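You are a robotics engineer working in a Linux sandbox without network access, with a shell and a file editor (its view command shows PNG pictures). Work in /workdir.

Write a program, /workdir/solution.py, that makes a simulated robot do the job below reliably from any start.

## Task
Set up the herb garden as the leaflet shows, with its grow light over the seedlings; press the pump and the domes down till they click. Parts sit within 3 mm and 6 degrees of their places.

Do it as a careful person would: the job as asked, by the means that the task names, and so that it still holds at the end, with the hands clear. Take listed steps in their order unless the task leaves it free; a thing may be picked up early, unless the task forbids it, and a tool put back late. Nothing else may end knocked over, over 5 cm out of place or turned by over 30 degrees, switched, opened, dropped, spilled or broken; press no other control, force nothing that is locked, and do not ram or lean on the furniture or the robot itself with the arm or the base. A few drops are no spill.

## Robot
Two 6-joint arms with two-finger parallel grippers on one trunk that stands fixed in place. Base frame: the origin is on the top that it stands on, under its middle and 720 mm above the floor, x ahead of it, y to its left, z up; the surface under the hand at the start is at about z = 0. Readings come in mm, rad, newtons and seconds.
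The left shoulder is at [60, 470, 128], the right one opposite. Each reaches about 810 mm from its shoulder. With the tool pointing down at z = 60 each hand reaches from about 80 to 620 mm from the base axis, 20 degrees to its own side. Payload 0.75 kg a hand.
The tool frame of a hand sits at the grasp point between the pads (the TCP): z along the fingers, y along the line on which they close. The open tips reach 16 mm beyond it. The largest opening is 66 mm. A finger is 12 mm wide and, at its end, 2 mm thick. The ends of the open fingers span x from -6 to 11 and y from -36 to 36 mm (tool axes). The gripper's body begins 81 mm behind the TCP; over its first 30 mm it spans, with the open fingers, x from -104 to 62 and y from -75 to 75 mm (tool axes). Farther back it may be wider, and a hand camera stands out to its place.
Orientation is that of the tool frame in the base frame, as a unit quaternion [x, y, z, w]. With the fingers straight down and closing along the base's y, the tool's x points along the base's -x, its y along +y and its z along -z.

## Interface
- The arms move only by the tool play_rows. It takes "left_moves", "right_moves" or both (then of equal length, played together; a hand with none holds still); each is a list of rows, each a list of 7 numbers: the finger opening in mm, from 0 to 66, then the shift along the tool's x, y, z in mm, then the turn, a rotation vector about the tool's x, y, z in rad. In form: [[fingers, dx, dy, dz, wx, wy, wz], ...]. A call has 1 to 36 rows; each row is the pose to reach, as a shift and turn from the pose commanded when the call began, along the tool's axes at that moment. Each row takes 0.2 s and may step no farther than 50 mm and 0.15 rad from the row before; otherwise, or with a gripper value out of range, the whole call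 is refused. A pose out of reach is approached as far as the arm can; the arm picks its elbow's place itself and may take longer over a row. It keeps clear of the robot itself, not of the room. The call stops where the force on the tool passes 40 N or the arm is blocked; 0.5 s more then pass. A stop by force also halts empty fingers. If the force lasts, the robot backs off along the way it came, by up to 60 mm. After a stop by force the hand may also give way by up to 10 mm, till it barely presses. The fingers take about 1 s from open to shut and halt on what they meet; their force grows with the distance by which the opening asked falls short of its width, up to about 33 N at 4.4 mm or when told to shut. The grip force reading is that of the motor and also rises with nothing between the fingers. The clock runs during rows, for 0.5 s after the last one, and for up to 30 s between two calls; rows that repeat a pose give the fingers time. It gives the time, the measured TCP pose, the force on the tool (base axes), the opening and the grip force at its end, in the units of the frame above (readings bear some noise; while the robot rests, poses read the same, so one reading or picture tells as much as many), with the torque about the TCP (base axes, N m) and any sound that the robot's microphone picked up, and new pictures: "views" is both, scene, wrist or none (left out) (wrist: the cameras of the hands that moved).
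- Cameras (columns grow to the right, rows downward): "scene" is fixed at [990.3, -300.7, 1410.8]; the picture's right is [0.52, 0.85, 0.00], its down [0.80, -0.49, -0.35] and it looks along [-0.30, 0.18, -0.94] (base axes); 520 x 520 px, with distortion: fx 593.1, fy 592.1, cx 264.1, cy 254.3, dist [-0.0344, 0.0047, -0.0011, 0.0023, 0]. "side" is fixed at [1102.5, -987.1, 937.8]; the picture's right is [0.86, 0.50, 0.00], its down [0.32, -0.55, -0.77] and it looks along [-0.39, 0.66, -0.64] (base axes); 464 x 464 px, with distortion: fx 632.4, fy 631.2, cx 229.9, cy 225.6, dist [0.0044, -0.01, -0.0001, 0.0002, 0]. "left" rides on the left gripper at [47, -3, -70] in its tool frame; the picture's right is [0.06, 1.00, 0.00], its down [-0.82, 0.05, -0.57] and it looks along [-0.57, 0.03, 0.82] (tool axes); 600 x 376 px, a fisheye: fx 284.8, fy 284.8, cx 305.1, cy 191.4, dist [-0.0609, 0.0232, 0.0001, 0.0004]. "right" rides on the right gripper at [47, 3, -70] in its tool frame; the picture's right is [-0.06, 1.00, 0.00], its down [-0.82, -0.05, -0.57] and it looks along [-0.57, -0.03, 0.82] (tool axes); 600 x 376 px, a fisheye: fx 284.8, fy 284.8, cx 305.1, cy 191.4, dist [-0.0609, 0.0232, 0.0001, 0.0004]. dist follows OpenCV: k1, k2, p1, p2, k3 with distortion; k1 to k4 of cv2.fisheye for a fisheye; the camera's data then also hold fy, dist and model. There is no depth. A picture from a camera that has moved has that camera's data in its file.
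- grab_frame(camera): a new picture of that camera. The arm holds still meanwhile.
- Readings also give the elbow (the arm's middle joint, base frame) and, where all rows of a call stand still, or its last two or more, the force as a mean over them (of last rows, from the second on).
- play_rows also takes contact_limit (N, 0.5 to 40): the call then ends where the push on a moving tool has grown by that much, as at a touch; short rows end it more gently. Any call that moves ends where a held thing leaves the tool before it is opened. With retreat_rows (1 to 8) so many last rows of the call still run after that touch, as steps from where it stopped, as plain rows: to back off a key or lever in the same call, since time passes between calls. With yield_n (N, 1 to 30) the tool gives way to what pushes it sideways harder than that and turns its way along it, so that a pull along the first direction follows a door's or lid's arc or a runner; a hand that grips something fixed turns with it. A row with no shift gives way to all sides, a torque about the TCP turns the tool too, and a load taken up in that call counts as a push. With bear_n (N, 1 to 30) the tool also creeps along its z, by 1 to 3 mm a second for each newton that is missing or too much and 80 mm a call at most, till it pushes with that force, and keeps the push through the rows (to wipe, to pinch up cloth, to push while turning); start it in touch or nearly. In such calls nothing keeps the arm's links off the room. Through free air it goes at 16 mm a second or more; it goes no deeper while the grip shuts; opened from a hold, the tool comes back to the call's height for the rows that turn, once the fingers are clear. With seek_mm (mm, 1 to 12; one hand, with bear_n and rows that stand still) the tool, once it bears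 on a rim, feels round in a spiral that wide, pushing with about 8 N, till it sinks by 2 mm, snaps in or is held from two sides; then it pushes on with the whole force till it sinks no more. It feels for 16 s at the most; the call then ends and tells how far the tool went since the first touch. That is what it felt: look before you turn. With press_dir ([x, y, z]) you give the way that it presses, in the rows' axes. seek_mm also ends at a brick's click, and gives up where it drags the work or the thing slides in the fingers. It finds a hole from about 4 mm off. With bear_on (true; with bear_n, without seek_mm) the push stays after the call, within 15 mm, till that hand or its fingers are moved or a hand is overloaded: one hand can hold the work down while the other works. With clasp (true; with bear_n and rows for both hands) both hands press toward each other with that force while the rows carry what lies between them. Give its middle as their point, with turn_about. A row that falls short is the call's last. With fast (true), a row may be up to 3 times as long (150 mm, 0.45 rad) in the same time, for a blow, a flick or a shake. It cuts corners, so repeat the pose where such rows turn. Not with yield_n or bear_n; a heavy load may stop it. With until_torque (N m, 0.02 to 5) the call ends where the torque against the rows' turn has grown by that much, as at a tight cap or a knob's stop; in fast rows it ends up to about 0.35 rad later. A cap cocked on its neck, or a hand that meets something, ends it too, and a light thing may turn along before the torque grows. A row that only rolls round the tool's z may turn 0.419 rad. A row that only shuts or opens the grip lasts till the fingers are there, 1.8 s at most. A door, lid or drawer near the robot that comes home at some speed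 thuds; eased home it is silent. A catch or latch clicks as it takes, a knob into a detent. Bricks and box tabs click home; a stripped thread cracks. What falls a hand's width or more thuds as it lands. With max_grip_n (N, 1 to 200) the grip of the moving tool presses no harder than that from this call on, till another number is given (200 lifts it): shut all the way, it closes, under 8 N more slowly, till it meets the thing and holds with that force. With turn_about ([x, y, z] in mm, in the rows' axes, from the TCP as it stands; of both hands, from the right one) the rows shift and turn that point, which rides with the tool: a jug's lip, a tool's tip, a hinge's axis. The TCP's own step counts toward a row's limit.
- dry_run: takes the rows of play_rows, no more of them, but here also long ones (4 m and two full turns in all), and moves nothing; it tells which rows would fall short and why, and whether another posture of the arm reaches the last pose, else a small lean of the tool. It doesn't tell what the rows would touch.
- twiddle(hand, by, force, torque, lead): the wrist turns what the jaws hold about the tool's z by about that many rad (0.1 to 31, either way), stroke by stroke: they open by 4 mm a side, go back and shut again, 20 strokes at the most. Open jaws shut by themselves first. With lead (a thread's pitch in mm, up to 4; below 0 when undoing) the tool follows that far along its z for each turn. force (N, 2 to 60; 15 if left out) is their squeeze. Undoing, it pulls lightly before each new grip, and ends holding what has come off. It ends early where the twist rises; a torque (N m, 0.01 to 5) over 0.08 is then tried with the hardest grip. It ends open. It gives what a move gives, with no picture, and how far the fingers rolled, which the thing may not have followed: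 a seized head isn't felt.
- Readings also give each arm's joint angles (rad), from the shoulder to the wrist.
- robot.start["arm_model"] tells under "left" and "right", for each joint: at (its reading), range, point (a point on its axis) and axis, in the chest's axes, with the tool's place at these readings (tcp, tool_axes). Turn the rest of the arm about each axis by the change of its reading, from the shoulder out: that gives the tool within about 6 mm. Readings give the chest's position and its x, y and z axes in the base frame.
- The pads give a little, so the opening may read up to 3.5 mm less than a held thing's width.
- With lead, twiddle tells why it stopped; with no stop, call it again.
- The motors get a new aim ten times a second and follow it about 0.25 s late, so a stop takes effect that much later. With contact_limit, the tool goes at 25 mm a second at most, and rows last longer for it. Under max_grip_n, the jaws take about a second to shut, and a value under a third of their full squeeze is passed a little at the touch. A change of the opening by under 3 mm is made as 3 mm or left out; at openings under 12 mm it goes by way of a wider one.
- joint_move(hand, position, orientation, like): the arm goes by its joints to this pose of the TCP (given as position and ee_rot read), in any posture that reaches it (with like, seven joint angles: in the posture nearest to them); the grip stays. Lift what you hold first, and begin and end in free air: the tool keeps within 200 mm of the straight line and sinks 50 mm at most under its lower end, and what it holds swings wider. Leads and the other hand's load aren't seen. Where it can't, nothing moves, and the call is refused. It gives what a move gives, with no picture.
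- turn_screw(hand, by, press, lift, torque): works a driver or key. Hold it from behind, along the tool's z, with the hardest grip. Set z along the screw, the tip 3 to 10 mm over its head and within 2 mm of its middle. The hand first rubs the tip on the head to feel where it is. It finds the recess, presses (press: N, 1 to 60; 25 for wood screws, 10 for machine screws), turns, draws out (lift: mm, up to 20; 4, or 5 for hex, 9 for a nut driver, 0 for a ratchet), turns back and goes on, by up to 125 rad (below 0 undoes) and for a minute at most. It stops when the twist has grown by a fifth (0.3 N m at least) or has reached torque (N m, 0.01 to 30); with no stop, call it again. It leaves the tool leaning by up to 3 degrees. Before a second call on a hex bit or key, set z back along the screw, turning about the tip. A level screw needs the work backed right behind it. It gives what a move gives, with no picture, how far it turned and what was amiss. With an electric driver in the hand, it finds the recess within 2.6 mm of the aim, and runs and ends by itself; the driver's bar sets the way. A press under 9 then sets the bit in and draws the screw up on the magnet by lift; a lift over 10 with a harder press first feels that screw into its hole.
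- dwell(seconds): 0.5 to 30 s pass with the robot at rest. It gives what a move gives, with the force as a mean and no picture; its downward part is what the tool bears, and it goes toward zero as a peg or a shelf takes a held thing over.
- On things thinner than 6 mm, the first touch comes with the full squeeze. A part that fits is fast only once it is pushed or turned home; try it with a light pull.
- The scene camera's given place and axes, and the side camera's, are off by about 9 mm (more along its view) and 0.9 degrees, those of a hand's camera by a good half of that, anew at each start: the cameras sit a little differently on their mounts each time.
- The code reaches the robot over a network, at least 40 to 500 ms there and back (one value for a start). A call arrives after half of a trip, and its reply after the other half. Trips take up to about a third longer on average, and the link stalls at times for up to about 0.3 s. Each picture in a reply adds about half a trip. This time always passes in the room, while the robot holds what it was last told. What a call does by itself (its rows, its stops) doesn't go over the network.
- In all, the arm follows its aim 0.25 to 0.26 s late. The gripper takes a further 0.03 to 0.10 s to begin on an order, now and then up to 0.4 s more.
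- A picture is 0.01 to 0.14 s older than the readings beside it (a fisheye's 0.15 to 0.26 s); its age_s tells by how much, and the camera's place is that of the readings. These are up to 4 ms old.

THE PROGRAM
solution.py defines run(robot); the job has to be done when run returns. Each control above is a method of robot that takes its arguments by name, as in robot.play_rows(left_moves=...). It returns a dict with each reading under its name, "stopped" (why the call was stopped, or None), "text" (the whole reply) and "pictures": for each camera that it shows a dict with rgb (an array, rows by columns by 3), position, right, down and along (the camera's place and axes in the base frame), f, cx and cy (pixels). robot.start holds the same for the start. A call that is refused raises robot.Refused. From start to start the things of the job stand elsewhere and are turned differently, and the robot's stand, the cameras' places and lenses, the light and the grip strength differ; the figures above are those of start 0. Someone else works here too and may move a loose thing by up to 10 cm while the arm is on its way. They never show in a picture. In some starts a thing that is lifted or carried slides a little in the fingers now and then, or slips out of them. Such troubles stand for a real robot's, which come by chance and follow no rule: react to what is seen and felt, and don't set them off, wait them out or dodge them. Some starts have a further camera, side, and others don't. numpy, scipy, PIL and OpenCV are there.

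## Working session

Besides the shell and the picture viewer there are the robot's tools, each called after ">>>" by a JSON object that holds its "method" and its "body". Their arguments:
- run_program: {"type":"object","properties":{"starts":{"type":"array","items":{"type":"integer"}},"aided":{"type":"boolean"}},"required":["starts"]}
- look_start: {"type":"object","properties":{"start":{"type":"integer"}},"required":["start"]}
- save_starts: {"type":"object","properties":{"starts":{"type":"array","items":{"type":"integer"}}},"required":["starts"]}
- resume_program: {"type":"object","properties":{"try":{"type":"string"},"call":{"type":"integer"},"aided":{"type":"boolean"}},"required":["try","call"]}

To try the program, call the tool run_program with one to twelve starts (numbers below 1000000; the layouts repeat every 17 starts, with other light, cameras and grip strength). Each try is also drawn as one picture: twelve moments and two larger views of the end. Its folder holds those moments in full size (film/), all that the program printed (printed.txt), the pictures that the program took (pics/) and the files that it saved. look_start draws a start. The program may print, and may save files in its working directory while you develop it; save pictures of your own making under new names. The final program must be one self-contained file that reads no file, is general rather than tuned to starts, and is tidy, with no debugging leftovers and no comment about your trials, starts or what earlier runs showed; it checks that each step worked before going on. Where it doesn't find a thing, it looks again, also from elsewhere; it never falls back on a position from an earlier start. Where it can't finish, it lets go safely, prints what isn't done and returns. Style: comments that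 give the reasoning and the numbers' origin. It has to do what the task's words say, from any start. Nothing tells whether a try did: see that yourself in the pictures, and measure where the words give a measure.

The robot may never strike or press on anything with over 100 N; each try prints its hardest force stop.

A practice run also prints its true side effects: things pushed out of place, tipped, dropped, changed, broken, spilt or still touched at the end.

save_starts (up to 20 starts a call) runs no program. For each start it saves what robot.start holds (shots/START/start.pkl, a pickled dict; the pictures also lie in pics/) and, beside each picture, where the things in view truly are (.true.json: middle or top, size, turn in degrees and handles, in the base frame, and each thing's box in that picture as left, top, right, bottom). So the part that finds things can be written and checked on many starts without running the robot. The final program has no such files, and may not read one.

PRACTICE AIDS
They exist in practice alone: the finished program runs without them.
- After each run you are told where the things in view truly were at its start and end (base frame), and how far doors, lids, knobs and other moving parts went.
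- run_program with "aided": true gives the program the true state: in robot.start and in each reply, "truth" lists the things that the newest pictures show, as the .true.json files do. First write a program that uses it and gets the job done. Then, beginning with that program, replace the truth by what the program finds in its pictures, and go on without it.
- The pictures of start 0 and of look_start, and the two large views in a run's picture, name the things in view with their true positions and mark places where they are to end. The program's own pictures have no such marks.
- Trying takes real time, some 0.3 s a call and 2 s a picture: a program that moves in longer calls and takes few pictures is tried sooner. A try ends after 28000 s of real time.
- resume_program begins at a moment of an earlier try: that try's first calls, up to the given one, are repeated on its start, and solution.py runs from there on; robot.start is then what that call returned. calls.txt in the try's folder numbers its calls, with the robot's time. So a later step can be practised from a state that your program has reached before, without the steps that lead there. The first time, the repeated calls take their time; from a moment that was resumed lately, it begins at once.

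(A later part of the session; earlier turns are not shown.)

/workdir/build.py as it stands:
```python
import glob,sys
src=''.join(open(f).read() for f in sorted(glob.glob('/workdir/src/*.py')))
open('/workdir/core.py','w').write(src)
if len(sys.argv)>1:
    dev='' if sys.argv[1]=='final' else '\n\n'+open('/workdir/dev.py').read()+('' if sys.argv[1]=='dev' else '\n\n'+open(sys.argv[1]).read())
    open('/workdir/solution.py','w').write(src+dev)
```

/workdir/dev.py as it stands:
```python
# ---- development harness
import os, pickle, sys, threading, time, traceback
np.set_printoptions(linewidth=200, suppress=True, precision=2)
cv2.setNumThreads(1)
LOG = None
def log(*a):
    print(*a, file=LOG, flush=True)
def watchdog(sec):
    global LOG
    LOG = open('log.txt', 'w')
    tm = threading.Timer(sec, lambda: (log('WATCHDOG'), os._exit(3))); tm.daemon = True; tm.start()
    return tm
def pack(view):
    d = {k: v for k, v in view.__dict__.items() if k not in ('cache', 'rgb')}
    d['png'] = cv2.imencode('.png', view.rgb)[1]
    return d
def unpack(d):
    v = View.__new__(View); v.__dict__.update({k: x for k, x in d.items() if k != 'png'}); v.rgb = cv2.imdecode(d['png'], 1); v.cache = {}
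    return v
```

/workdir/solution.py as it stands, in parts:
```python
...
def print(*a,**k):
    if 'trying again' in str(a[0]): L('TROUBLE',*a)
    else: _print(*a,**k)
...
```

View /workdir/start0/pics/000_scene.png

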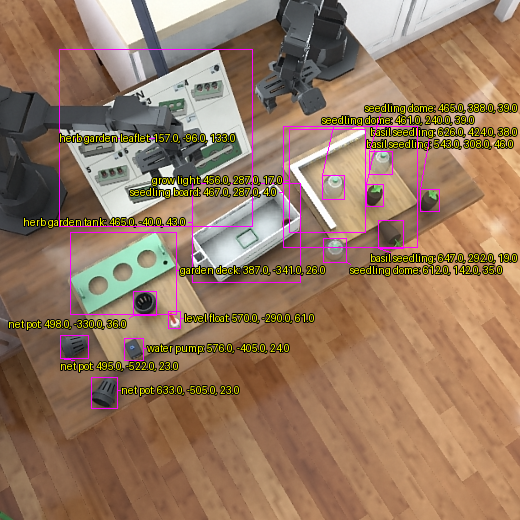

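```bash
cd /workdir && cat ends.py; for f in ends/*.txt; do echo $f; python3 ends.py $f; done; ls start0 start0/pics; head -c 1500 shots/0/pics/*scene.true.json 2>/dev/null || ls shots/0 shots/0/pics
```

```text
import sys, numpy as np
for f in sys.argv[1:]:
  for line in open(f):
    s, rest = line.split(' ',1)
    P=[(w.split()[0], np.array([float(v) for v in w.split()[1:]])) for w in rest.split(';')]
    g=lambda k:[v for n,v in P if n==k]
    t=g('tank')[0]; a=np.radians(t[2]); u=np.array([np.cos(a),np.sin(a)]); v=np.array([-u[1],u[0]])
    c=t[:2]+14*u
    loc=lambda p:np.array([(p[:2]-c)@u,(p[:2]-c)@v])
    holes=[np.array([x,0.]) for x in(-68,0,68)]
    off=lambda p:min((loc(p)-h for h in holes),key=np.linalg.norm)
    out=[f"deck {off(g('deck')[0]).round(1)} pump {off(g('pump')[0]).round(1)} float {loc(g('float')[0]).round(1)} light {loc(g('light')[0]).round(1)}"]
    for k in('pot','seed','dome'):
        out.append(k+' '+' '.join(f"{off(p).round(1)}={np.linalg.norm(off(p)):.1f}" for p in sorted(g(k),key=lambda p:loc(p)[0])))
    print(s,'\n   '.join(out))
ends/024.txt
2014 deck [-1.   0.1] pump [0. 0.] float [102.  -33.2] light [-29.   0.]
   pot [-1.1  0.8]=1.4 [-0. -1.]=1.0 [0.2 0.3]=0.3
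   seed [-2.1  0.9]=2.3 [-0. -1.]=1.0 [0.3 1.3]=1.3
   dome [-1.1  0.8]=1.4 [-0. -1.]=1.0 [0.2 0.3]=0.3
2015 deck [1. 0.] pump [ 0. -0.] float [103.6 -32.9] light [-29.  -0.]
   pot [-0.1  0.2]=0.3 [2.  1.1]=2.3 [2.1 1.9]=2.8
   seed [0.7 2.3]=2.4 [1. 0.]=1.0 [2.1 0.9]=2.3
   dome [-0.1  0.2]=0.3 [2.  1.1]=2.3 [2.1 1.9]=2.8
2016 deck [-1.  -0.1] pump [ 0.  -0.2] float [102.5 -34.3] light [-29.1  -0.7]
   pot [ 0.8 -0.4]=0.8 [-1.  -0.1]=1.0 [-0.7 -0.1]=0.7
   seed [-0.1  0.7]=0.7 [-0.9  0.9]=1.2 [ 0.3 -0.2]=0.3
   dome [ 0.8 -0.4]=0.8 [-1.  -0.1]=1.0 [-0.7 -0.1]=0.7
2017 deck [-1.  -0.4] pump [ 0.  -0.5] float [102.  -34.3] light [-29.1  -0.4]
   pot [-0.1  1.7]=1.7 [-1.  -0.4]=1.0 [-0.5  0.5]=0.7
   seed [-1.1  1.8]=2.1 [-1.9  0.7]=2.0 [0.5 0.4]=0.6
   dome [-0.1  1.7]=1.7 [-1.  -0.4]=1.0 [-0.5  0.5]=0.7
2018 deck [1.1 1.2] pump [0.  0.3] float [102.4 -33.1] light [-29.   -0.2]
   pot [-0.1 -0.2]=0.2 [2.  0.2]=2.0 [1.3 3.6]=3.9
   seed [-0.1 -1.2]=1.2 [1.  0.2]=1.1 [0.3 3.7]=3.7
   dome [-0.1 -0.2]=0.2 [2.  0.2]=2.0 [1.3 3.6]=3.9
2019 deck [1.  0.2] pump [0.  0.3] float [103.4 -34.2] light [-28.   -0.3]
   pot [2.  1.7]=2.7 [2.  0.2]=2.0 [2.2 1.6]=2.7
   seed [2.1 2.7]=3.4 [ 2.  -0.8]=2.1 [2.1 0.6]=2.2
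   dome [2.  1.7]=2.7 [2.  0.2]=2.0 [2.2 1.6]=2.7
2020 deck [-0.  -0.5] pump [-0.  -0.5] float [102.9 -33.1] light [-29.   -0.5]
   pot [-0.   0.9]=0.9 [ 1.  -0.5]=1.1 [0.1 0.1]=0.1
   seed [-0.9  2.9]=3.1 [ 1.  -1.5]=1.8 [-0.9  0.2]=1.0
   dome [-0.   0.9]=0.9 [ 1.  -0.5]=1.1 [0.1 0.1]=0.1
ends/026.txt
2021 deck [-0.9 -0.5] pump [0.3 0.3] float [103.9 -33.1] light [-28.1   0.7]
   pot [0.1 0.3]=0.3 [-2.  -1.3]=2.4 [-1.8 -1.3]=2.2
   seed [0.3 1.3]=1.3 [-1.  -1.5]=1.8 [-1.6 -0.3]=1.6
   dome [0.1 0.3]=0.3 [-2.  -1.3]=2.4 [-1.8 -1.3]=2.2
2022 deck [ 0.1 -0.1] pump [ 0.1 -0.1] float [102.2 -31.9] light [-28.1   0.1]
   pot [ 0.7 -1.1]=1.3 [-0.7 -1.3]=1.4 [ 0.9 -1. ]=1.4
   seed [ 0.5 -0.1]=0.5 [-1.8 -0.4]=1.9 [ 2.  -1.9]=2.8
   dome [ 0.7 -1.1]=1.3 [-0.7 -1.3]=1.4 [ 0.9 -1. ]=1.4
2023 deck [ 1. -1.] pump [0. 0.] float [103.9 -34.3] light [-28.1  -1. ]
   pot [-0.2 -1.2]=1.2 [ 1. -0.]=1.0 [-0.8 -0.7]=1.1
   seed [-1.3 -2.1]=2.5 [ 1. -0.]=1.0 [-1.8 -0.6]=1.9
   dome [-0.2 -1.2]=1.2 [ 1. -0.]=1.0 [-0.8 -0.7]=1.1
2024 deck [-1.  -0.7] pump [ 0.  -0.7] float [102.9 -34.2] light [-28.   -0.3]
   pot [-0.  -0.3]=0.3 [-2.  -1.7]=2.6 [ 0. -1.]=1.0
   seed [-1.  -0.3]=1.1 [-1.  -1.7]=1.9 [-1. -1.]=1.4
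   dome [-0.  -0.3]=0.3 [-2.  -1.7]=2.6 [ 0. -1.]=1.0
2025 deck [ 0. -0.] pump [ 0. -0.] float [102.6 -32.9] light [294.3  77.7]
   pot [-1.1  0.2]=1.2 [-1.  -0.1]=1.0 [0.1 0.7]=0.7
   seed [-1.1 -0.8]=1.4 [-1.   0.9]=1.4 [-0.8  0.7]=1.1
   dome [-1.1  0.2]=1.2 [-1.  -0.1]=1.0
2026 deck [ 1.1 -0.1] pump [0.1 0. ] float [102.6 -32.5] light [-28.3  -1. ]
   pot [ 0.4 -0.5]=0.7 [1.4 1.9]=2.3 [0.9 0.5]=1.0
   seed [-0.7 -1.4]=1.6 [1.4 1.9]=2.3 [-0.1  0.6]=0.6
   dome [ 0.4 -0.5]=0.7 [1.4 1.9]=2.3 [0.9 0.5]=1.0
2027 deck [-1.  -0.7] pump [0.  0.3] float [103.4 -33.2] light [-29.   -0.2]
   pot [ 0.9 -1.2]=1.5 [-0.1 -1.7]=1.7 [ 0.1 -0.3]=0.3
   seed [ 0.9 -1.2]=1.5 [-1.1 -2.7]=2.9 [-1.  -1.2]=1.6
   dome [ 0.9 -1.2]=1.5 [-0.1 -1.7]=1.7 [ 0.1 -0.3]=0.3
ends/027.txt
2028 deck [-0.7 -0.7] pump [0.1 0.5] float [102.5 -33.3] light [-28.3   0.5]
   pot [0.1 0.6]=0.6 [-1.5 -1.9]=2.4 [-1.6 -1.1]=1.9
   seed [-0.9  0.5]=1.0 [-1.7 -0.9]=1.9 [-1.4 -2. ]=2.5
   dome [0.1 0.6]=0.6 [-1.5 -1.9]=2.4 [-1.6 -1.1]=1.9
2029 deck [-0.7 -0.2] pump [0.1 1. ] float [103.1 -31.3] light [-28.3   0. ]
   pot [-1.1 -0.5]=1.2 [-0.9  0.7]=1.1 [0.6 1.2]=1.3
   seed [-0.1 -0.3]=0.3 [ 0.3 -0. ]=0.3 [0.6 1.2]=1.3
   dome [-1.1 -0.5]=1.2 [-0.9  0.7]=1.1 [0.6 1.2]=1.3
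2030 deck [1.3 0.6] pump [ 0.1 -0.2] float [103.  -34.7] light [-28.1   0.2]
   pot [1.7 2.2]=2.8 [-0.7  0.9]=1.2 [ 2.  -0.1]=2.0
   seed [0.6 1.4]=1.5 [-0.5  1.9]=2.0 [ 0.7 -2. ]=2.1
   dome [1.7 2.2]=2.8 [-0.7  0.9]=1.2 [ 2.  -0.1]=2.0
2031 deck [-0. -1.] pump [-1.   0.1] float [103.  -32.2] light [-29.   1.]
   pot [-0.1  0.8]=0.8 [-2.   0.2]=2.0 [1.2 0.2]=1.2
   seed [-1.1  0.8]=1.4 [-1.  -0.9]=1.4 [ 2.1 -0.9]=2.3
   dome [-0.1  0.8]=0.8 [-2.   0.2]=2.0 [1.2 0.2]=1.2
2032 deck [ 0.  -0.3] pump [ 0.  -0.3] float [102.9 -33.9] light [-28.    0.3]
   pot [-1.  -0.9]=1.4 [-0.   0.7]=0.7 [ 0.1 -0.7]=0.7
   seed [-3. -1.]=3.2 [ 0.  -0.3]=0.3 [-0.8 -0.8]=1.1
   dome [-1.  -0.9]=1.4 [-0.   0.7]=0.7 [ 0.1 -0.7]=0.7
2033 deck [1.1 0.7] pump [ 0.  -0.2] float [102.5 -33.3] light [-29.    0.3]
   pot [2.9 1.5]=3.3 [2.1 0.6]=2.2 [ 2.3 -0.3]=2.3
   seed [1.9 1.5]=2.5 [2.1 0.6]=2.2 [ 1.3 -0.3]=1.3
   dome [2.9 1.5]=3.3 [2.1 0.6]=2.2 [ 2.3 -0.3]=2.3
2034 deck [1.1 0.4] pump [0.1 0.5] float [104.1 -33.5] light [-28.1  -0.5]
   pot [ 0.7 -0.4]=0.8 [0.2 1.5]=1.5 [1.6 1.3]=2.0
   seed [-0.1  1.7]=1.7 [1.1 0.4]=1.2 [2.5 0.2]=2.5
   dome [ 0.7 -0.4]=0.8 [0.2 1.5]=1.5 [1.6 1.3]=2.0
start0:
pics

start0/pics:
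000_left.json
000_left.png
000_right.json
000_right.png
000_scene.json
000_scene.png
000_side.json
000_side.png
{"time_s": 0.0, "things": [{"name": "herb garden tank", "centre": [465.0, -40.0, 43.0], "size": [278.0, 115.0, 85.0], "yaw": 94.0, "tilt": 0, "foot_top_z": [0.0, 85.0], "box": [192, 183, 300, 282]}, {"name": "level float", "centre": [570.0, -290.0, 61.0], "size": [21.0, 21.0, 105.0], "yaw": 90.0, "tilt": 0, "foot_top_z": [8.0, 113.0], "box": [168, 311, 180, 328]}, {"name": "garden deck", "centre": [387.0, -341.0, 26.0], "size": [241.0, 107.0, 22.0], "yaw": 90.0, "tilt": 0, "foot_top_z": [15.0, 37.0], "box": [70, 232, 176, 314]}, {"name": "net pot", "centre": [498.0, -330.0, 36.0], "size": [56.0, 53.0, 55.0], "yaw": -78.0, "tilt": 0, "foot_top_z": [8.0, 63.0], "box": [133, 291, 156, 315]}, {"name": "basil seedling", "centre": [647.0, 292.0, 19.0], "size": [39.0, 39.0, 75.0], "yaw": -87.0, "tilt": 80, "foot_top_z": [-13.0, 51.0], "box": [378, 220, 403, 248]}, {"name": "net pot", "centre": [633.0, -505.0, 23.0], "size": [56.0, 53.0, 55.0], "yaw": -127.0, "tilt": 76, "foot_top_z": [-21.0, 66.0], "box": [91, 377, 117, 408]}, {"name": "basil seedling", "centre": [543.0, 308.0, 46.0], "size": [39.0, 39.0, 75.0], "yaw": 89.0, "tilt": 0, "foot_top_z": [8.0, 83.0], "box": [366, 184, 383, 206]}, {"name": "net pot", "centre": [495.0, -522.0, 23.0], "size": [56.0, 53.0, 55.0], "yaw": 164.0, "tilt": 76, "foot_top_z": [-21.0, 66.0], "box": [60, 335, 88, 358]}, {"name": "basil seedling", "centre": [626.0, 424.0, 38.0], "size": [39.0, 39.0, 75.0], "yaw": -1.0, "tilt": 0, "foot_top_z": [0.0, 7
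```

```bash
cd /workdir && for r in runs/026_*; do echo $r $(grep -h "FINAL" $r/log.txt | sed 's/.*FINAL //' | grep -v "float\|pump\|light" | tr -d '\n' | sed 's/  */ /g; s/seedling/s/g; s/dome/d/g; s/pot/p/g'); done; n=$(grep -n "step 10" runs/026_start2024/log.txt | cut -d: -f1); sed -n "$n,$((n+125))p" runs/026_start2024/log.txt | grep -v "fit#" | cut -c1-150
```

```text
runs/026_start2021 deck [ 0.6 -0.9]p [-0.3 -0.9]p [ 0.7 -1.6]p [0.8 0.3]s [0.4 0.3]s [-0. -0.4]s [-0.1 0.2]d [1.6 1.1]d [-0.4 -0.7]d [-0.1 -1.1]
runs/026_start2022 deck [1.6 0.9]p [1.8 1.4]p [-0. 0.1]p [-0.2 1. ]s [-1. 0.1]s [-0.1 -0.1]s [1.7 1.8]d [-0.1 -2.5]d [-1.4 -0.5]d [ 0.5 -1.3]
runs/026_start2023 deck [ 0.5 -0.5]p [-0.5 0.1]p [-0.6 -0.3]p [ 1.2 -0.2]s [-0.2 -0.3]s [ 0.9 -0.2]s [ 0.6 -0. ]d [-0.3 -0.5]d [-0.4 0.8]d [-1.2 -0.1]
runs/026_start2024 deck [0.6 0.6]p [ 0. -0.]p [0.2 0.6]p [0.6 0.8]s [-0.1 0.7]s [0.3 1.5]s [0.7 0.7]d [1.6 1.2]d [-0.2 -1.7]d [-0.2 0.5]
runs/026_start2025 deck [ 1.5 -0.5]p [1.2 0.5]p [ 0.5 -0.5]p [ 0.5 -0.5]s [ 0.8 -1.5]s [-0.7 0.1]s [ 0.1 -0.2]d [-0. -0.2]d [ 1.1 -0.5]
runs/026_start2026 deck [ 0.3 -0.9]p [ 1.9 -0.4]p [-0.1 0.7]p [ 0.2 -0.2]s [-1. -0.2]s [-0.1 -0.6]s [0.8 1.1]d [ 0.1 -0.5]d [0.6 1.1]d [0.4 0.9]
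runs/026_start2027 deck [ 1.3 -0.4]p [ 0.2 -0.7]p [ 0.3 -0.5]p [0.1 0.4]s [ 0.7 -1.1]s [-0.1 -0.5]s [-0.6 -0.2]d [ 1.8 -1.9]d [ 0.8 -0.6]d [ 0.7 -0.2]
 571 1152 ######## step 10 dome cpu 55
 571 1152 =plan [L [[ 6.6  3.8 65.3] 13.60] None]
 571 1152 lift L dome[477.3 284.   37.7] [[ 6.6  3.8 65.3] 13.60]
 584 1179  =grip opening 12.3 lean 30 camup 0.5 at [ 0.  0. 58.]
 586 1181 insert L [-68.   0.  83.]
 589 1197  =watch 1
 591 1197  =sight off [-0.4 -0.1 57.1] tilt [-1.7  3.4 -0.4] w 12.0 slip [ 1.7 -1.3  0.5]
 594 1200  =sight off [-0.3  1.7 49.8] tilt [0.1 0.  0.1] w 12.0 slip [ 1.6 -1.4 -0.5]
 599 1208  enter L [-68.   0.  83.] [[0.4 0.7 1.2 1.3 1.4 2.5]] 12
 602 1210   =sight off [-1.2 -1.9 16.6] tilt [-0.9  0.8  0.2] w 12.0 slip [ 3.  -1.8 -3.4]
 607 1218   tap [-0.1 -0.6  8.2]
 607 1218   =reached 13.8
 610 1220   =sight off [-0.3 -0.  17.8] tilt [ 0.1  0.6 -0.1] w 12.0 slip [ 3.2 -2.4 -4.3]
 615 1229   tap [0.2 1.1 6.8]
 615 1229   =reached 12.2
 618 1230   =sight off [-0.1 -1.  19.4] tilt [-0.4  0.8 -0.1] w 12.0 slip [ 3.7 -2.9 -4.3]
 622 1238   tap [-0.4 -0.3  2.4]
 622 1238   =reached 7.5
 624 1241    =lower False [ 0.6 -1.1  5. ]
 625 1242    =push -7.0 [468.2  -8.4 156.7] F[-10.4, 13.7, -0.2]
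 626 1244    =push -12.0 [468.1  -8.2 156.3] F[1.5, -1.5, 11.4]
 627 1246    =push -16.0 [468.1  -8.3 156.1] F[9.4, -12.0, 21.1]
 628 1247       REPLY None ['heard: snap']
 628 1247    =push -20.0 [468.1  -8.4 155.4] F[6.1, -8.5, 22.1]
 629 1248   =press_home True h 0.2
 631 1248  =sight off [-1.8 -0.9 -0.1] tilt [-0.5  1.6 -0.1] w 12.0 slip [ 1.  -1.2 -0.2]
 631 1248  CENTRE dome [-1.2 -1.7 -0.1] pot [  0.1  -0.1 -43. ] tool [468.5  -8.3 155.6]
 632 1251  tap [ 0.3 -0.4  1.9]
 635 1252  =sight off [-0.4 -0.6  1.5] tilt [-0.6  1.4 -0. ] w 12.0 slip [ 1.  -1.   0.1]
 635 1252  CENTRE dome [ 0.  -0.7  1.5] pot [ -0.1  -0.  -43.1] tool [467.3  -7.4 156.7]
 643 1268 FINAL dome [1.6 1.2]
 643 1268 =sits True off [2.3 0.7 0.4] tilt [ 0.8 -0.4  0.1] 
 643 1268 ######## step 11 dome cpu 60
 643 1268 =plan [L [[-1.8  0.5 68.1] 13.60] None]
 643 1268 lift L dome[433.2 359.5  38.1] [[-1.8  0.5 68.1] 13.60]
 656 1294  =grip opening 12.3 lean 23 camup -0.4 at [-0.  0. 58.]
 658 1296 insert L [ 0.  0. 83.]
 660 1304  =watch 1
 662 1304  =sight off [-2.1  2.3 85.1] tilt [ 0.1 -0.3  0.4] w 12.3 slip [ 0.2 -0.3  2.5]
 665 1308  =sight off [ 1.4 -1.4 38.1] tilt [-0.6  0.4  0.1] w 12.3 slip [ 0.6 -1.7  0.9]
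 668 1313  enter L [ 0.  0. 83.] [[0.7 0.6 1.2 0.7 0.9 1.8]] 12
 671 1315   =sight off [-1.3 -0.4 20.1] tilt [ 0.1 -0.4 -0.3] w 12.3 slip [ 0.4 -1.6  1.1]
 676 1324   tap [-0.4 -0.6 -0.1]
 676 1324   =reached 5.0
 677 1325    =lower False [-0.1 -0.9  5. ]
 678 1327    =push -7.0 [473.   56.5 152.9] F[-10.7, 11.3, -1.7]
 679 1328    =push -12.0 [473.3  56.5 152.3] F[-9.3, 9.8, 5.9]
 680 1330       REPLY None ['heard: snap']
 680 1330    =push -16.0 [473.2  57.  150.9] F[3.6, -4.6, 18.1]
 681 1331   =press_home True h -0.5
 683 1331  =sight off [-2.2 -1.3  0.9] tilt [-0.7  0.1  0. ] w 12.3 slip [-0.8 -0.7  0.7]
 683 1331  CENTRE dome [-0.   2.5  0.9] pot [ -0.  -0. -43.] tool [473.2  56.3 151.1]
 684 1334  tap [ 0.7 -0.6  2. ]
 687 1335  =sight off [0.3 0.2 0.3] tilt [-0.8 -0.3  0.1] w 12.3 slip [-0.8 -0.9 -0.1]
 687 1335  CENTRE dome [-0.  -0.3  0.3] pot [ -0.2  -0.1 -43. ] tool [476.4  55.7 151.1]
 695 1352 FINAL dome [-0.2 -1.7]
 695 1352 =sits True off [ 2.3  1.1 -0.5] tilt [ 0.8 -1.4  0.1] 
 695 1352 ######## step 12 dome cpu 65
 695 1352 =plan [L [[-0.4  0.1 68.3] 13.60] None]
 695 1352 lift L dome[479.7 432.6  37.5] [[-0.4  0.1 68.3] 13.60]
 710 1386  =grip opening 12.6 lean 15 camup -0.3 at [-0.  0. 58.]
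 712 1388 insert L [68.  0. 83.]
 714 1396  =watch 1
 716 1396  =sight off [-0.5  1.3 80.1] tilt [ 0.3  0.1 -0. ] w 12.3 slip [ 0.6 -0.   0.9]
 719 1399  =sight off [ 0.4 -0.1 37.6] tilt [0.3 0.5 0.1] w 12.3 slip [ 0.6 -0.   0.7]
 721 1403  enter L [68.  0. 83.] [[0.8 0.3 1.6 1.2 0.3 1.7]] 12
 724 1406   =sight off [ 1.8 -0.1 18.7] tilt [ 0.3 -0.1  0. ] w 12.3 slip [ 0.9 -0.1  0.4]
 726 1410   tap [ 1.   0.9 -1.4]
 726 1410   =reached 3.7
 727 1412    =lower True [ 1.  -0.6  3.8]
 728 1413    =push -7.0 [480.4 122.7 151.2] F[1.1, -0.9, 4.6]
```

```bash
cd /workdir && python3 build.py final && cp solution.py final_candidate_3.py && diff final_candidate_2.py solution.py; python3 - <<'E'
import ast,re
s=open('/workdir/solution.py').read(); t=ast.parse(s)
names=set()
for n in ast.walk(t):
    if isinstance(n,(ast.FunctionDef,ast.ClassDef)): names.add(n.name)
for n in t.body:
    if isinstance(n,ast.Assign):
        for x in ast.walk(n.targets[0]):
            if isinstance(x,ast.Name): names.add(x.id)
print('used once:',[n for n in names if len(re.findall(r'\b%s\b'%n,s))<2])
print('lines',s.count('\n'),'longest',max(map(len,s.split('\n'))), 'open(' in s, 'truth' in s, 'pickle' in s)
E
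sed -n 1,40p solution.py
```

```text
809c809
<     "seedling": [((0, 0, 48), Y, 38.2, 6, 0)],
---
>     "seedling": [((0, 0, 48), Y, 38.2, 6, 0), ((0, 0, 30), Y, 35.3, 6, 3)],
1957a1958,1962
> def swing(pads, angle):
>     """The move of a part that turns by so many degrees round the line on which the pads close."""
>     return pads @ pose(axes=rot_y(angle * DEG)) @ inverse(pads)
> 
> 
2038,2039d2042
<         if part.kind != "light":
<             return
2048a2052,2067
>     def follow_swing(self, arm, views):
>         """A lightly held part can swing round between the pads, further than a fit seeks. Pictures then bear out a quarter of
>         its outline instead of three quarters; so fits are begun at other angles, and one that is clearly better is kept."""
>         part, freedom, before = arm.held, self.in_hand_freedom(arm), arm.tool @ arm.in_hand
>         fit([freedom], views, self.scenery, COARSE[1:], slacks(views))
>         least, best = max(part.support + 0.15, 0.5), before
>         for angle in range(-75, 76, 15) if part.support < 0.75 else ():
>             part.pose = swing(freedom.pivot, angle) @ before
>             fit([Freedom([part], freedom.pivot, [6, 8, 6, 2, 1, 3])], views, self.scenery, COARSE, slacks(views))
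>             if part.support > least:
>                 least, best = part.support, part.pose
>                 arm.in_hand = arm.gripped = inverse(arm.tool) @ best
>         part.pose = best
>         if turn_between(part.kind, before, best) > 10 * DEG:        # the hand's poses have to be planned anew
>             raise Trouble(f"the {part.kind} has swung round in the fingers")
> 
2052c2071,2074
<         self.follow_slip(arm, [view], [pose(-drop * Z) for drop in (5, 10, 15, 20)])
---
>         if arm.held.kind == "light":
>             self.follow_slip(arm, [view], [pose(-drop * Z) for drop in (5, 10, 15, 20)])
>         elif arm.held.kind in DROPPED_IN:
>             self.follow_swing(arm, [view])
2202a2225,2226
>         if part.kind in DROPPED_IN and verdict(part, 0.35) is False:
>             raise Misfit(f"the {part.kind} sits otherwise in the fingers than it should")
2217,2218c2241,2244
<             pads = self.in_hand_freedom(arm).pivot
<             self.follow_slip(arm, views, [pads @ pose(axes=rot_y(angle * DEG)) @ inverse(pads) for angle in (-2, 2, -4, 4, -6, 6)])
---
>             if part.kind == "light":
>                 self.follow_slip(arm, views, [swing(self.in_hand_freedom(arm).pivot, angle) for angle in (-2, 2, -4, 4, -6, 6)])
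>             elif part.kind in DROPPED_IN:
>                 self.follow_swing(arm, views)
2354a2381,2384
>     def at_tank(self, part):
>         """Whether a part lies in the tank, on it or against it."""
>         return (np.abs(local(self.tank.pose, part.centre)[:2]) < [150, 70]).all()
> 
2356c2386
<         """Pick up a loose part of a kind; one that was begun with comes first."""
---
>         """Choose a loose part of a kind and a way to take it; one that was begun with comes first."""
2357a2388
>         loose = [thing for thing in loose if self.at_tank(thing)] or loose      # it would be in the others' way
2376c2407
<         if (np.abs(local(self.tank.pose, part.centre)[:2]) > [150, 70]).any():
---
>         if not self.at_tank(part):
used once: []
lines 2497 longest 150 False False False
"""Set up the herb garden as its leaflet shows.

Units are mm, radians and newtons; poses are 4 x 4 matrices in the base frame.
"""
import contextlib
import functools
import itertools
import re
import types

import cv2
import numpy as np
from scipy.spatial import ConvexHull
from scipy.spatial.transform import Rotation

DEG = np.pi / 180
X, Y, Z = np.eye(3)


class Trouble(Exception):
    """A step did not work out; the text says which."""


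class Stopped(Trouble):
    """The robot ended a move early."""


class Unreachable(Trouble):
    """A pose is beyond the arm."""


class Misfit(Trouble):
    """A part doesn't go in as it is held."""


class Lost(Trouble):
    """A thing is nowhere to be seen."""


# What ends a step but not the job; a picture that shows too little can also upset the arithmetic.
```

>>> {"method": "run_program", "body": {"starts": [2042,2043,2044,2045,2046,2047,2048], "aided": false}}

```text
start 2042: the program ran to its end; ended at 1608 s after 824 calls; force stops 0; side effects: hg dome0 on the floor; picture: runs/030_start2042/film.png
truly, at the start (base frame, mm): herb garden tank middle [501.0, -32.0, 43.0], turned 86.0 degrees; level float middle [614.0, -308.0, 61.0], turned 82.0 degrees; garden deck middle [413.0, -390.0, 25.0], turned -91.0 degrees; net pot middle [529.0, -376.0, 36.0], turned -6.0 degrees; basil seedling middle [584.0, 276.0, 46.0], turned 85.0 degrees; net pot middle [543.0, -283.0, 36.0], turned -111.0 degrees; basil seedling middle [611.0, 217.0, 38.0], turned 42.0 degrees; net pot middle [617.0, -527.0, 23.0], turned -178.0 degrees; basil seedling middle [616.0, 433.0, 38.0], turned -110.0 degrees; grow light middle [445.0, 281.0, 17.0], turned 83.0 degrees; water pump middle [523.0, -202.0, 20.0], turned -7.0 degrees; seedling dome middle [446.0, 233.0, 39.0], turned 83.0 degrees; seedling dome middle [409.0, 312.0, 39.0], turned 83.0 degrees; seedling dome middle [463.0, 380.0, 39.0], turned 83.0 degrees; herb garden leaflet middle [195.0, -126.0, 133.0], turned 80.0 degrees; deck board middle [500.0, -343.0, 8.0], turned 82.0 degrees
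truly, at the end (base frame, mm): herb garden tank middle [502.0, -31.0, 43.0], turned 86.0 degrees; level float middle [542.0, 84.0, 59.0], turned 127.0 degrees; garden deck middle [504.0, -17.0, 87.0], turned 86.0 degrees; net pot middle [499.0, -85.0, 68.0], turned 36.0 degrees; basil seedling middle [503.0, -16.0, 82.0], turned 85.0 degrees; net pot middle [503.0, -17.0, 68.0], turned -78.0 degrees; basil seedling middle [497.0, -85.0, 82.0], turned -9.0 degrees; net pot middle [507.0, 51.0, 68.0], turned -58.0 degrees; basil seedling middle [508.0, 50.0, 82.0], turned -162.0 degrees; grow light middle [445.0, 281.0, 17.0], turned 83.0 degrees; water pump middle [503.0, -17.0, 22.0], turned -94.0 degrees; seedling dome middle [1049.0, 133.0, -694.0], turned 147.0 degrees; seedling dome middle [409.0, 312.0, 39.0], turned 83.0 degrees; seedling dome middle [463.0, 380.0, 39.0], turned 83.0 degrees; deck board middle [500.0, -343.0, 8.0], turned 82.0 degrees; seedling board middle [456.0, 280.0, 4.0], turned 83.0 degrees
stopped in row 22 (left hand): the held thing left the tool; the commanded pose is now the measured one; trying again
the dome doesn't sit in its place; trying again
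no way to take a dome; trying again
the dome can't be seen well; trying again
the dome can't be seen well; trying again
no way to take a dome; trying again
no way to take a dome; trying again
Stopped: can't find the dome again
Not put in: 3 x dome, 1 x light

start 2043: the program ran to its end; ended at 1821 s after 1130 calls; force stops 0; side effects: none; picture: runs/030_start2043/film.png
truly, at the start (base frame, mm): herb garden tank middle [486.0, 102.0, 43.0], turned 98.0 degrees; level float middle [596.0, -182.0, 61.0], turned 87.0 degrees; garden deck middle [411.0, -224.0, 26.0], turned 87.0 degrees; net pot middle [605.0, -360.0, 36.0], turned -49.0 degrees; basil seedling middle [645.0, 325.0, 19.0], turned -90.0 degrees; net pot middle [517.0, -304.0, 36.0], turned 41.0 degrees; basil seedling middle [546.0, 429.0, 46.0], turned 88.0 degrees; net pot middle [586.0, -127.0, 36.0], turned -172.0 degrees; basil seedling middle [599.0, 393.0, 46.0], turned 180.0 degrees; grow light middle [460.0, 409.0, 17.0], turned 88.0 degrees; water pump middle [507.0, -177.0, 24.0], turned 111.0 degrees; seedling dome middle [464.0, 362.0, 39.0], turned 88.0 degrees; seedling dome middle [422.0, 437.0, 39.0], turned 88.0 degrees; seedling dome middle [469.0, 510.0, 39.0], turned 88.0 degrees; herb garden leaflet middle [163.0, 5.0, 133.0], turned 91.0 degrees; seedling board middle [471.0, 409.0, 4.0], turned 88.0 degrees
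truly, at the end (base frame, mm): herb garden tank middle [486.0, 102.0, 43.0], turned 98.0 degrees; level float middle [503.0, 223.0, 59.0], turned -22.0 degrees; garden deck middle [483.0, 117.0, 87.0], turned 98.0 degrees; net pot middle [492.0, 51.0, 68.0], turned -57.0 degrees; basil seedling middle [493.0, 50.0, 82.0], turned -74.0 degrees; net pot middle [483.0, 116.0, 68.0], turned 153.0 degrees; basil seedling middle [473.0, 184.0, 82.0], turned 38.0 degrees; net pot middle [473.0, 184.0, 68.0], turned 95.0 degrees; basil seedling middle [484.0, 116.0, 82.0], turned 155.0 degrees; grow light middle [488.0, 88.0, 135.0], turned 98.0 degrees; water pump middle [484.0, 116.0, 22.0], turned 98.0 degrees; seedling dome middle [492.0, 51.0, 114.0], turned 64.0 degrees; seedling dome middle [483.0, 116.0, 114.0], turned 67.0 degrees; seedling dome middle [473.0, 184.0, 114.0], turned 145.0 degrees; seedling board middle [471.0, 409.0, 4.0], turned 88.0 degrees; deck board middle [485.0, -228.0, 8.0], turned 87.0 degrees
the deck won't go in; trying again
The herb garden is set up.

start 2044: the program ran to its end; ended at 1638 s after 832 calls; force stops 0; side effects: none; picture: runs/030_start2044/film.png
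truly, at the start (base frame, mm): herb garden tank middle [476.0, 80.0, 43.0], turned 93.0 degrees; level float middle [571.0, -187.0, 61.0], turned 95.0 degrees; garden deck middle [413.0, -370.0, 20.0], turned -83.0 degrees; net pot middle [574.0, -364.0, 36.0], turned 36.0 degrees; basil seedling middle [589.0, 496.0, 46.0], turned -84.0 degrees; net pot middle [430.0, -152.0, 36.0], turned -17.0 degrees; basil seedling middle [293.0, 337.0, 19.0], turned 103.0 degrees; net pot middle [508.0, -122.0, 36.0], turned -79.0 degrees; basil seedling middle [611.0, 411.0, 46.0], turned -142.0 degrees; grow light middle [462.0, 397.0, 17.0], turned 101.0 degrees; water pump middle [579.0, -287.0, 24.0], turned 95.0 degrees; seedling dome middle [477.0, 351.0, 39.0], turned 101.0 degrees; seedling dome middle [419.0, 415.0, 39.0], turned 101.0 degrees; seedling dome middle [449.0, 497.0, 39.0], turned 101.0 degrees; seedling board middle [473.0, 399.0, 4.0], turned 101.0 degrees; herb garden leaflet middle [176.0, -28.0, 133.0], turned 89.0 degrees
truly, at the end (base frame, mm): herb garden tank middle [476.0, 80.0, 43.0], turned 93.0 degrees; level float middle [502.0, 199.0, 59.0], turned -81.0 degrees; garden deck middle [475.0, 96.0, 87.0], turned 93.0 degrees; net pot middle [478.0, 28.0, 68.0], turned 112.0 degrees; basil seedling middle [472.0, 164.0, 82.0], turned -96.0 degrees; net pot middle [474.0, 96.0, 68.0], turned -93.0 degrees; basil seedling middle [479.0, 27.0, 82.0], turned -93.0 degrees; net pot middle [470.0, 164.0, 68.0], turned -47.0 degrees; basil seedling middle [475.0, 95.0, 82.0], turned 180.0 degrees; grow light middle [476.0, 66.0, 135.0], turned 93.0 degrees; water pump middle [475.0, 94.0, 22.0], turned 93.0 degrees; seedling dome middle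 [478.0, 28.0, 114.0], turned -138.0 degrees; seedling dome middle [474.0, 96.0, 114.0], turned 90.0 degrees; seedling dome middle [470.0, 164.0, 114.0], turned 89.0 degrees; seedling board middle [473.0, 399.0, 4.0], turned 101.0 degrees; deck board middle [467.0, -246.0, 8.0], turned 95.0 degrees
the pump was not where it had been; trying again
The herb garden is set up.

start 2045: the program ran to its end; ended at 1548 s after 813 calls; force stops 0; side effects: none; picture: runs/030_start2045/film.png
truly, at the start (base frame, mm): herb garden tank middle [479.0, 87.0, 43.0], turned 80.0 degrees; level float middle [592.0, -191.0, 61.0], turned 89.0 degrees; garden deck middle [408.0, -237.0, 26.0], turned 89.0 degrees; net pot middle [565.0, -432.0, 23.0], turned 14.0 degrees; basil seedling middle [626.0, 282.0, 38.0], turned -52.0 degrees; net pot middle [519.0, -239.0, 36.0], turned 89.0 degrees; basil seedling middle [650.0, 419.0, 19.0], turned 66.0 degrees; net pot middle [650.0, -59.0, 23.0], turned -66.0 degrees; basil seedling middle [608.0, 532.0, 46.0], turned -85.0 degrees; grow light middle [452.0, 421.0, 17.0], turned 86.0 degrees; water pump middle [612.0, -265.0, 24.0], turned -30.0 degrees; seedling dome middle [454.0, 373.0, 39.0], turned 86.0 degrees; seedling dome middle [415.0, 450.0, 39.0], turned 86.0 degrees; seedling dome middle [465.0, 521.0, 39.0], turned 86.0 degrees; deck board middle [483.0, -238.0, 8.0], turned 89.0 degrees
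truly, at the end (base frame, mm): herb garden tank middle [480.0, 86.0, 43.0], turned 80.0 degrees; level float middle [534.0, 196.0, 59.0], turned 33.0 degrees; garden deck middle [483.0, 99.0, 87.0], turned 79.0 degrees; net pot middle [483.0, 98.0, 68.0], turned 177.0 degrees; basil seedling middle [484.0, 97.0, 82.0], turned -79.0 degrees; net pot middle [469.0, 33.0, 68.0], turned 137.0 degrees; basil seedling middle [470.0, 33.0, 82.0], turned 21.0 degrees; net pot middle [495.0, 165.0, 68.0], turned 65.0 degrees; basil seedling middle [496.0, 165.0, 82.0], turned -122.0 degrees; grow light middle [477.0, 72.0, 135.0], turned 80.0 degrees; water pump middle [482.0, 100.0, 22.0], turned 80.0 degrees; seedling dome middle [469.0, 33.0, 114.0], turned -164.0 degrees; seedling dome middle [483.0, 98.0, 114.0], turned 60.0 degrees; seedling dome middle [495.0, 165.0, 114.0], turned 75.0 degrees; seedling board middle [463.0, 421.0, 4.0], turned 86.0 degrees; deck board middle [483.0, -238.0, 8.0], turned 89.0 degrees
The herb garden is set up.

start 2046: the program ran to its end; ended at 1850 s after 1047 calls; force stops 0; side effects: none; picture: runs/030_start2046/film.png
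truly, at the start (base frame, mm): herb garden tank middle [497.0, -10.0, 43.0], turned 78.0 degrees; level float middle [586.0, -313.0, 61.0], turned 98.0 degrees; garden deck middle [411.0, -388.0, 26.0], turned 98.0 degrees; net pot middle [586.0, -174.0, 23.0], turned -138.0 degrees; basil seedling middle [608.0, 256.0, 46.0], turned 123.0 degrees; net pot middle [521.0, -372.0, 36.0], turned 98.0 degrees; basil seedling middle [652.0, 306.0, 19.0], turned 94.0 degrees; net pot middle [509.0, -285.0, 36.0], turned 98.0 degrees; basil seedling middle [632.0, 430.0, 38.0], turned 94.0 degrees; grow light middle [463.0, 296.0, 17.0], turned 87.0 degrees; water pump middle [625.0, -378.0, 24.0], turned 135.0 degrees; seedling dome middle [466.0, 248.0, 39.0], turned 87.0 degrees; seedling dome middle [426.0, 324.0, 39.0], turned 87.0 degrees; seedling dome middle [475.0, 396.0, 39.0], turned 87.0 degrees; seedling board middle [474.0, 295.0, 4.0], turned 87.0 degrees; deck board middle [486.0, -377.0, 8.0], turned 98.0 degrees
truly, at the end (base frame, mm): herb garden tank middle [496.0, -9.0, 43.0], turned 78.0 degrees; level float middle [552.0, 98.0, 59.0], turned -96.0 degrees; garden deck middle [499.0, 5.0, 87.0], turned 78.0 degrees; net pot middle [514.0, 71.0, 68.0], turned -153.0 degrees; basil seedling middle [500.0, 5.0, 82.0], turned 95.0 degrees; net pot middle [485.0, -62.0, 68.0], turned 64.0 degrees; basil seedling middle [485.0, -60.0, 82.0], turned 147.0 degrees; net pot middle [499.0, 5.0, 68.0], turned 151.0 degrees; basil seedling middle [513.0, 71.0, 82.0], turned 58.0 degrees; grow light middle [493.0, -23.0, 135.0], turned 78.0 degrees; water pump middle [499.0, 5.0, 22.0], turned 78.0 degrees; seedling dome middle [485.0, -62.0, 114.0],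 turned -43.0 degrees; seedling dome middle [499.0, 5.0, 114.0], turned -134.0 degrees; seedling dome middle [514.0, 71.0, 114.0], turned 154.0 degrees; deck board middle [486.0, -377.0, 8.0], turned 98.0 degrees; seedling board middle [474.0, 295.0, 4.0], turned 87.0 degrees
the pump can't go in as it is held; trying again
the dome won't go in; trying again
The herb garden is set up.

start 2047: the program ran to its end; ended at 1676 s after 852 calls; force stops 0; side effects: none; picture: runs/030_start2047/film.png
truly, at the start (base frame, mm): herb garden tank middle [472.0, 88.0, 43.0], turned 99.0 degrees; level float middle [569.0, -202.0, 61.0], turned 90.0 degrees; garden deck middle [320.0, -321.0, 23.0], turned 40.0 degrees; net pot middle [556.0, -363.0, 36.0], turned 108.0 degrees; basil seedling middle [547.0, 338.0, 46.0], turned 88.0 degrees; net pot middle [497.0, -252.0, 36.0], turned 90.0 degrees; basil seedling middle [650.0, 408.0, 19.0], turned -82.0 degrees; net pot middle [519.0, -132.0, 36.0], turned 163.0 degrees; basil seedling middle [615.0, 489.0, 46.0], turned 124.0 degrees; grow light middle [462.0, 390.0, 17.0], turned 88.0 degrees; water pump middle [563.0, -251.0, 24.0], turned -48.0 degrees; seedling dome middle [467.0, 342.0, 39.0], turned 88.0 degrees; seedling dome middle [424.0, 417.0, 39.0], turned 88.0 degrees; seedling dome middle [633.0, 293.0, 35.0], turned 70.0 degrees
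truly, at the end (base frame, mm): herb garden tank middle [472.0, 88.0, 43.0], turned 99.0 degrees; level float middle [486.0, 208.0, 59.0], turned 129.0 degrees; garden deck middle [470.0, 100.0, 87.0], turned 99.0 degrees; net pot middle [480.0, 34.0, 68.0], turned -92.0 degrees; basil seedling middle [471.0, 101.0, 82.0], turned 37.0 degrees; net pot middle [471.0, 101.0, 68.0], turned -171.0 degrees; basil seedling middle [479.0, 33.0, 82.0], turned -21.0 degrees; net pot middle [459.0, 169.0, 68.0], turned -172.0 degrees; basil seedling middle [459.0, 169.0, 82.0], turned 88.0 degrees; grow light middle [474.0, 74.0, 135.0], turned 99.0 degrees; water pump middle [470.0, 102.0, 22.0], turned -81.0 degrees; seedling dome middle [480.0, 34.0, 114.0], turned 169.0 degrees; seedling dome middle [459.0, 169.0, 114.0], turned 81.0 degrees; seedling dome middle [471.0, 101.0, 114.0], turned 32.0 degrees; seedling board middle [473.0, 390.0, 4.0], turned 88.0 degrees; deck board middle [461.0, -252.0, 8.0], turned 90.0 degrees
stopped in row 5 (right hand): the held thing left the tool; the commanded pose is now the measured one; trying again
The herb garden is set up.

start 2048: the program ran to its end; ended at 2147 s after 972 calls; force stops 0; side effects: none; picture: runs/030_start2048/film.png
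truly, at the start (base frame, mm): herb garden tank middle [469.0, 93.0, 43.0], turned 94.0 degrees; level float middle [573.0, -192.0, 61.0], turned 89.0 degrees; garden deck middle [330.0, -286.0, 23.0], turned -75.0 degrees; net pot middle [570.0, -429.0, 23.0], turned 4.0 degrees; basil seedling middle [646.0, 249.0, 19.0], turned 61.0 degrees; net pot middle [492.0, -216.0, 36.0], turned -91.0 degrees; basil seedling middle [660.0, 435.0, 19.0], turned 91.0 degrees; net pot middle [553.0, -54.0, 23.0], turned 39.0 degrees; basil seedling middle [652.0, 355.0, 19.0], turned -105.0 degrees; grow light middle [464.0, 390.0, 17.0], turned 90.0 degrees; water pump middle [490.0, -302.0, 24.0], turned -57.0 degrees; seedling dome middle [470.0, 342.0, 39.0], turned 90.0 degrees; seedling dome middle [425.0, 416.0, 39.0], turned 90.0 degrees; seedling dome middle [470.0, 490.0, 39.0], turned 90.0 degrees; seedling board middle [475.0, 390.0, 4.0], turned 90.0 degrees; deck board middle [464.0, -240.0, 8.0], turned 89.0 degrees
truly, at the end (base frame, mm): herb garden tank middle [469.0, 94.0, 43.0], turned 94.0 degrees; level float middle [495.0, 212.0, 59.0], turned 138.0 degrees; garden deck middle [469.0, 107.0, 87.0], turned 94.0 degrees; net pot middle [468.0, 106.0, 68.0], turned 133.0 degrees; basil seedling middle [476.0, 40.0, 82.0], turned 105.0 degrees; net pot middle [475.0, 40.0, 68.0], turned -154.0 degrees; basil seedling middle [465.0, 176.0, 82.0], turned -59.0 degrees; net pot middle [465.0, 175.0, 68.0], turned -121.0 degrees; basil seedling middle [470.0, 107.0, 82.0], turned -101.0 degrees; grow light middle [470.0, 79.0, 135.0], turned 94.0 degrees; water pump middle [469.0, 108.0, 22.0], turned -86.0 degrees; seedling dome middle [475.0, 40.0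, 114.0], turned 51.0 degrees; seedling dome middle [468.0, 106.0, 114.0], turned 63.0 degrees; seedling dome middle [465.0, 175.0, 114.0], turned -25.0 degrees; seedling board middle [475.0, 390.0, 4.0], turned 90.0 degrees; deck board middle [464.0, -240.0, 8.0], turned 89.0 degrees
stopped in row 5 (right hand): the held thing left the tool; the commanded pose is now the measured one; trying again
stopped in row 7 (right hand): the held thing left the tool; the commanded pose is now the measured one; trying again
stopped in row 5 (right hand): the held thing left the tool; the commanded pose is now the measured one; trying again
The herb garden is set up.
```

```bash
cd /workdir; R=runs/030_start2042; grep -n grab $R/calls.txt | awk '{print $1,$2}' | cut -d: -f2 > /tmp/g.txt; ls $R/pics | grep png | grep -v ^000 | sort -n > /tmp/p.txt; paste /tmp/g.txt /tmp/p.txt | tail -125 | tr '\n\t' '; '; ls $R/film
```

```text
497 841.5 548_left.png;499 845.2 550_left.png;502 850.5 553_left.png;504 856.6 556_left.png;507 866.7 559_left.png;516 878.3 568_left.png;519 886.2 571_left.png;520 886.4 572_right.png;522 888.6 574_left.png;523 888.9 575_right.png;537 910.4 590_left.png;539 914.7 592_left.png;542 921.2 595_left.png;544 926.1 597_left.png;547 934.5 600_left.png;558 948.5 611_left.png;561 956.5 615_left.png;562 956.8 616_right.png;564 959.3 618_left.png;565 959.6 619_right.png;580 983.4 634_left.png;582 988.6 636_left.png;585 994.4 639_left.png;587 999.1 641_left.png;590 1006.9 645_left.png;596 1014.1 651_left.png;602 1030.6 657_left.png;604 1033.5 659_left.png;606 1038.3 661_left.png;608 1040.9 663_left.png;611 1048.7 666_right.png;614 1056.7 670_right.png;616 1062.4 672_right.png;619 1070.1 675_right.png;621 1078.1 677_right.png;623 1081.3 679_right.png;625 1085.8 681_right.png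;628 1095.9 684_right.png;630 1104.0 686_right.png;632 1109.2 688_right.png;634 1114.7 691_right.png;636 1118.7 693_right.png;639 1132.6 696_left.png;641 1135.1 698_left.png;643 1137.7 700_left.png;645 1140.8 702_left.png;648 1151.0 705_right.png;650 1156.6 707_right.png;652 1161.9 709_right.png;654 1167.0 711_right.png;657 1180.0 715_left.png;659 1183.9 717_left.png;661 1187.7 719_left.png;663 1191.5 721_left.png;665 1196.4 723_left.png;668 1206.0 726_right.png;670 1210.9 728_right.png;672 1216.3 730_right.png;674 1220.0 732_right.png;677 1233.6 735_left.png;679 1238.7 738_left.png;681 1241.9 740_left.png;683 1244.4 742_left.png;685 1248.3 744_left.png;688 1257.3 747_right.png;690 1262.7 749_right.png;692 1265.2 751_right.png;695 1273.6 754_right.png;698 1286.7 757_left.png;700 1293.0 759_left.png;702 1299.3 761_left.png;704 1303.0 763_left.png;707 1313.7 767_right.png;709 1318.9 769_right.png;711 1324.0 771_right.png;713 1329.6 773_right.png;715 1334.2 775_right.png;718 1347.9 778_left.png;721 1356.5 781_left.png;723 1362.8 783_left.png;725 1366.0 785_left.png;728 1379.3 788_right.png;731 1388.7 792_right.png;733 1394.7 794_right.png;735 1401.2 796_right.png;737 1405.7 798_right.png;739 1407.7 800_right.png;741 1410.9 802_right.png;743 1417.5 804_right.png;745 1422.5 806_right.png;747 1427.1 808_right.png;749 1432.3 810_right.png;751 1437.1 812_right.png;754 1445.0 815_right.png;756 1451.9 817_left.png;758 1454.7 820_left.png;760 1458.2 822_left.png;762 1460.5 824_left.png;765 1468.2 827_left.png;767 1473.9 829_left.png;769 1476.6 831_left.png;771 1480.3 833_left.png;773 1483.0 835_left.png;775 1487.9 837_left.png;777 1492.3 839_left.png;779 1495.2 841_left.png;781 1498.1 843_left.png;783 1501.8 845_left.png;787 1513.2 849_right.png;789 1515.8 851_right.png;791 1520.7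 853_right.png;794 1531.0 857_right.png;797 1540.7 860_right.png;799 1546.5 862_right.png;801 1552.4 864_right.png;804 1563.5 867_right.png;807 1571.2 870_right.png;809 1574.3 872_right.png;811 1579.4 874_right.png;813 1583.3 876_right.png;815 1586.9 878_right.png;817 1591.6 880_right.png;819 1594.4 882_right.png;821 1600.5 884_right.png;823 1606.4 886_right.png;00_0s.png
01_54s.png
02_91s.png
03_160s.png
04_254s.png
05_358s.png
06_560s.png
07_729s.png
08_903s.png
09_1115s.png
10_1310s.png
11_1608s.png
```

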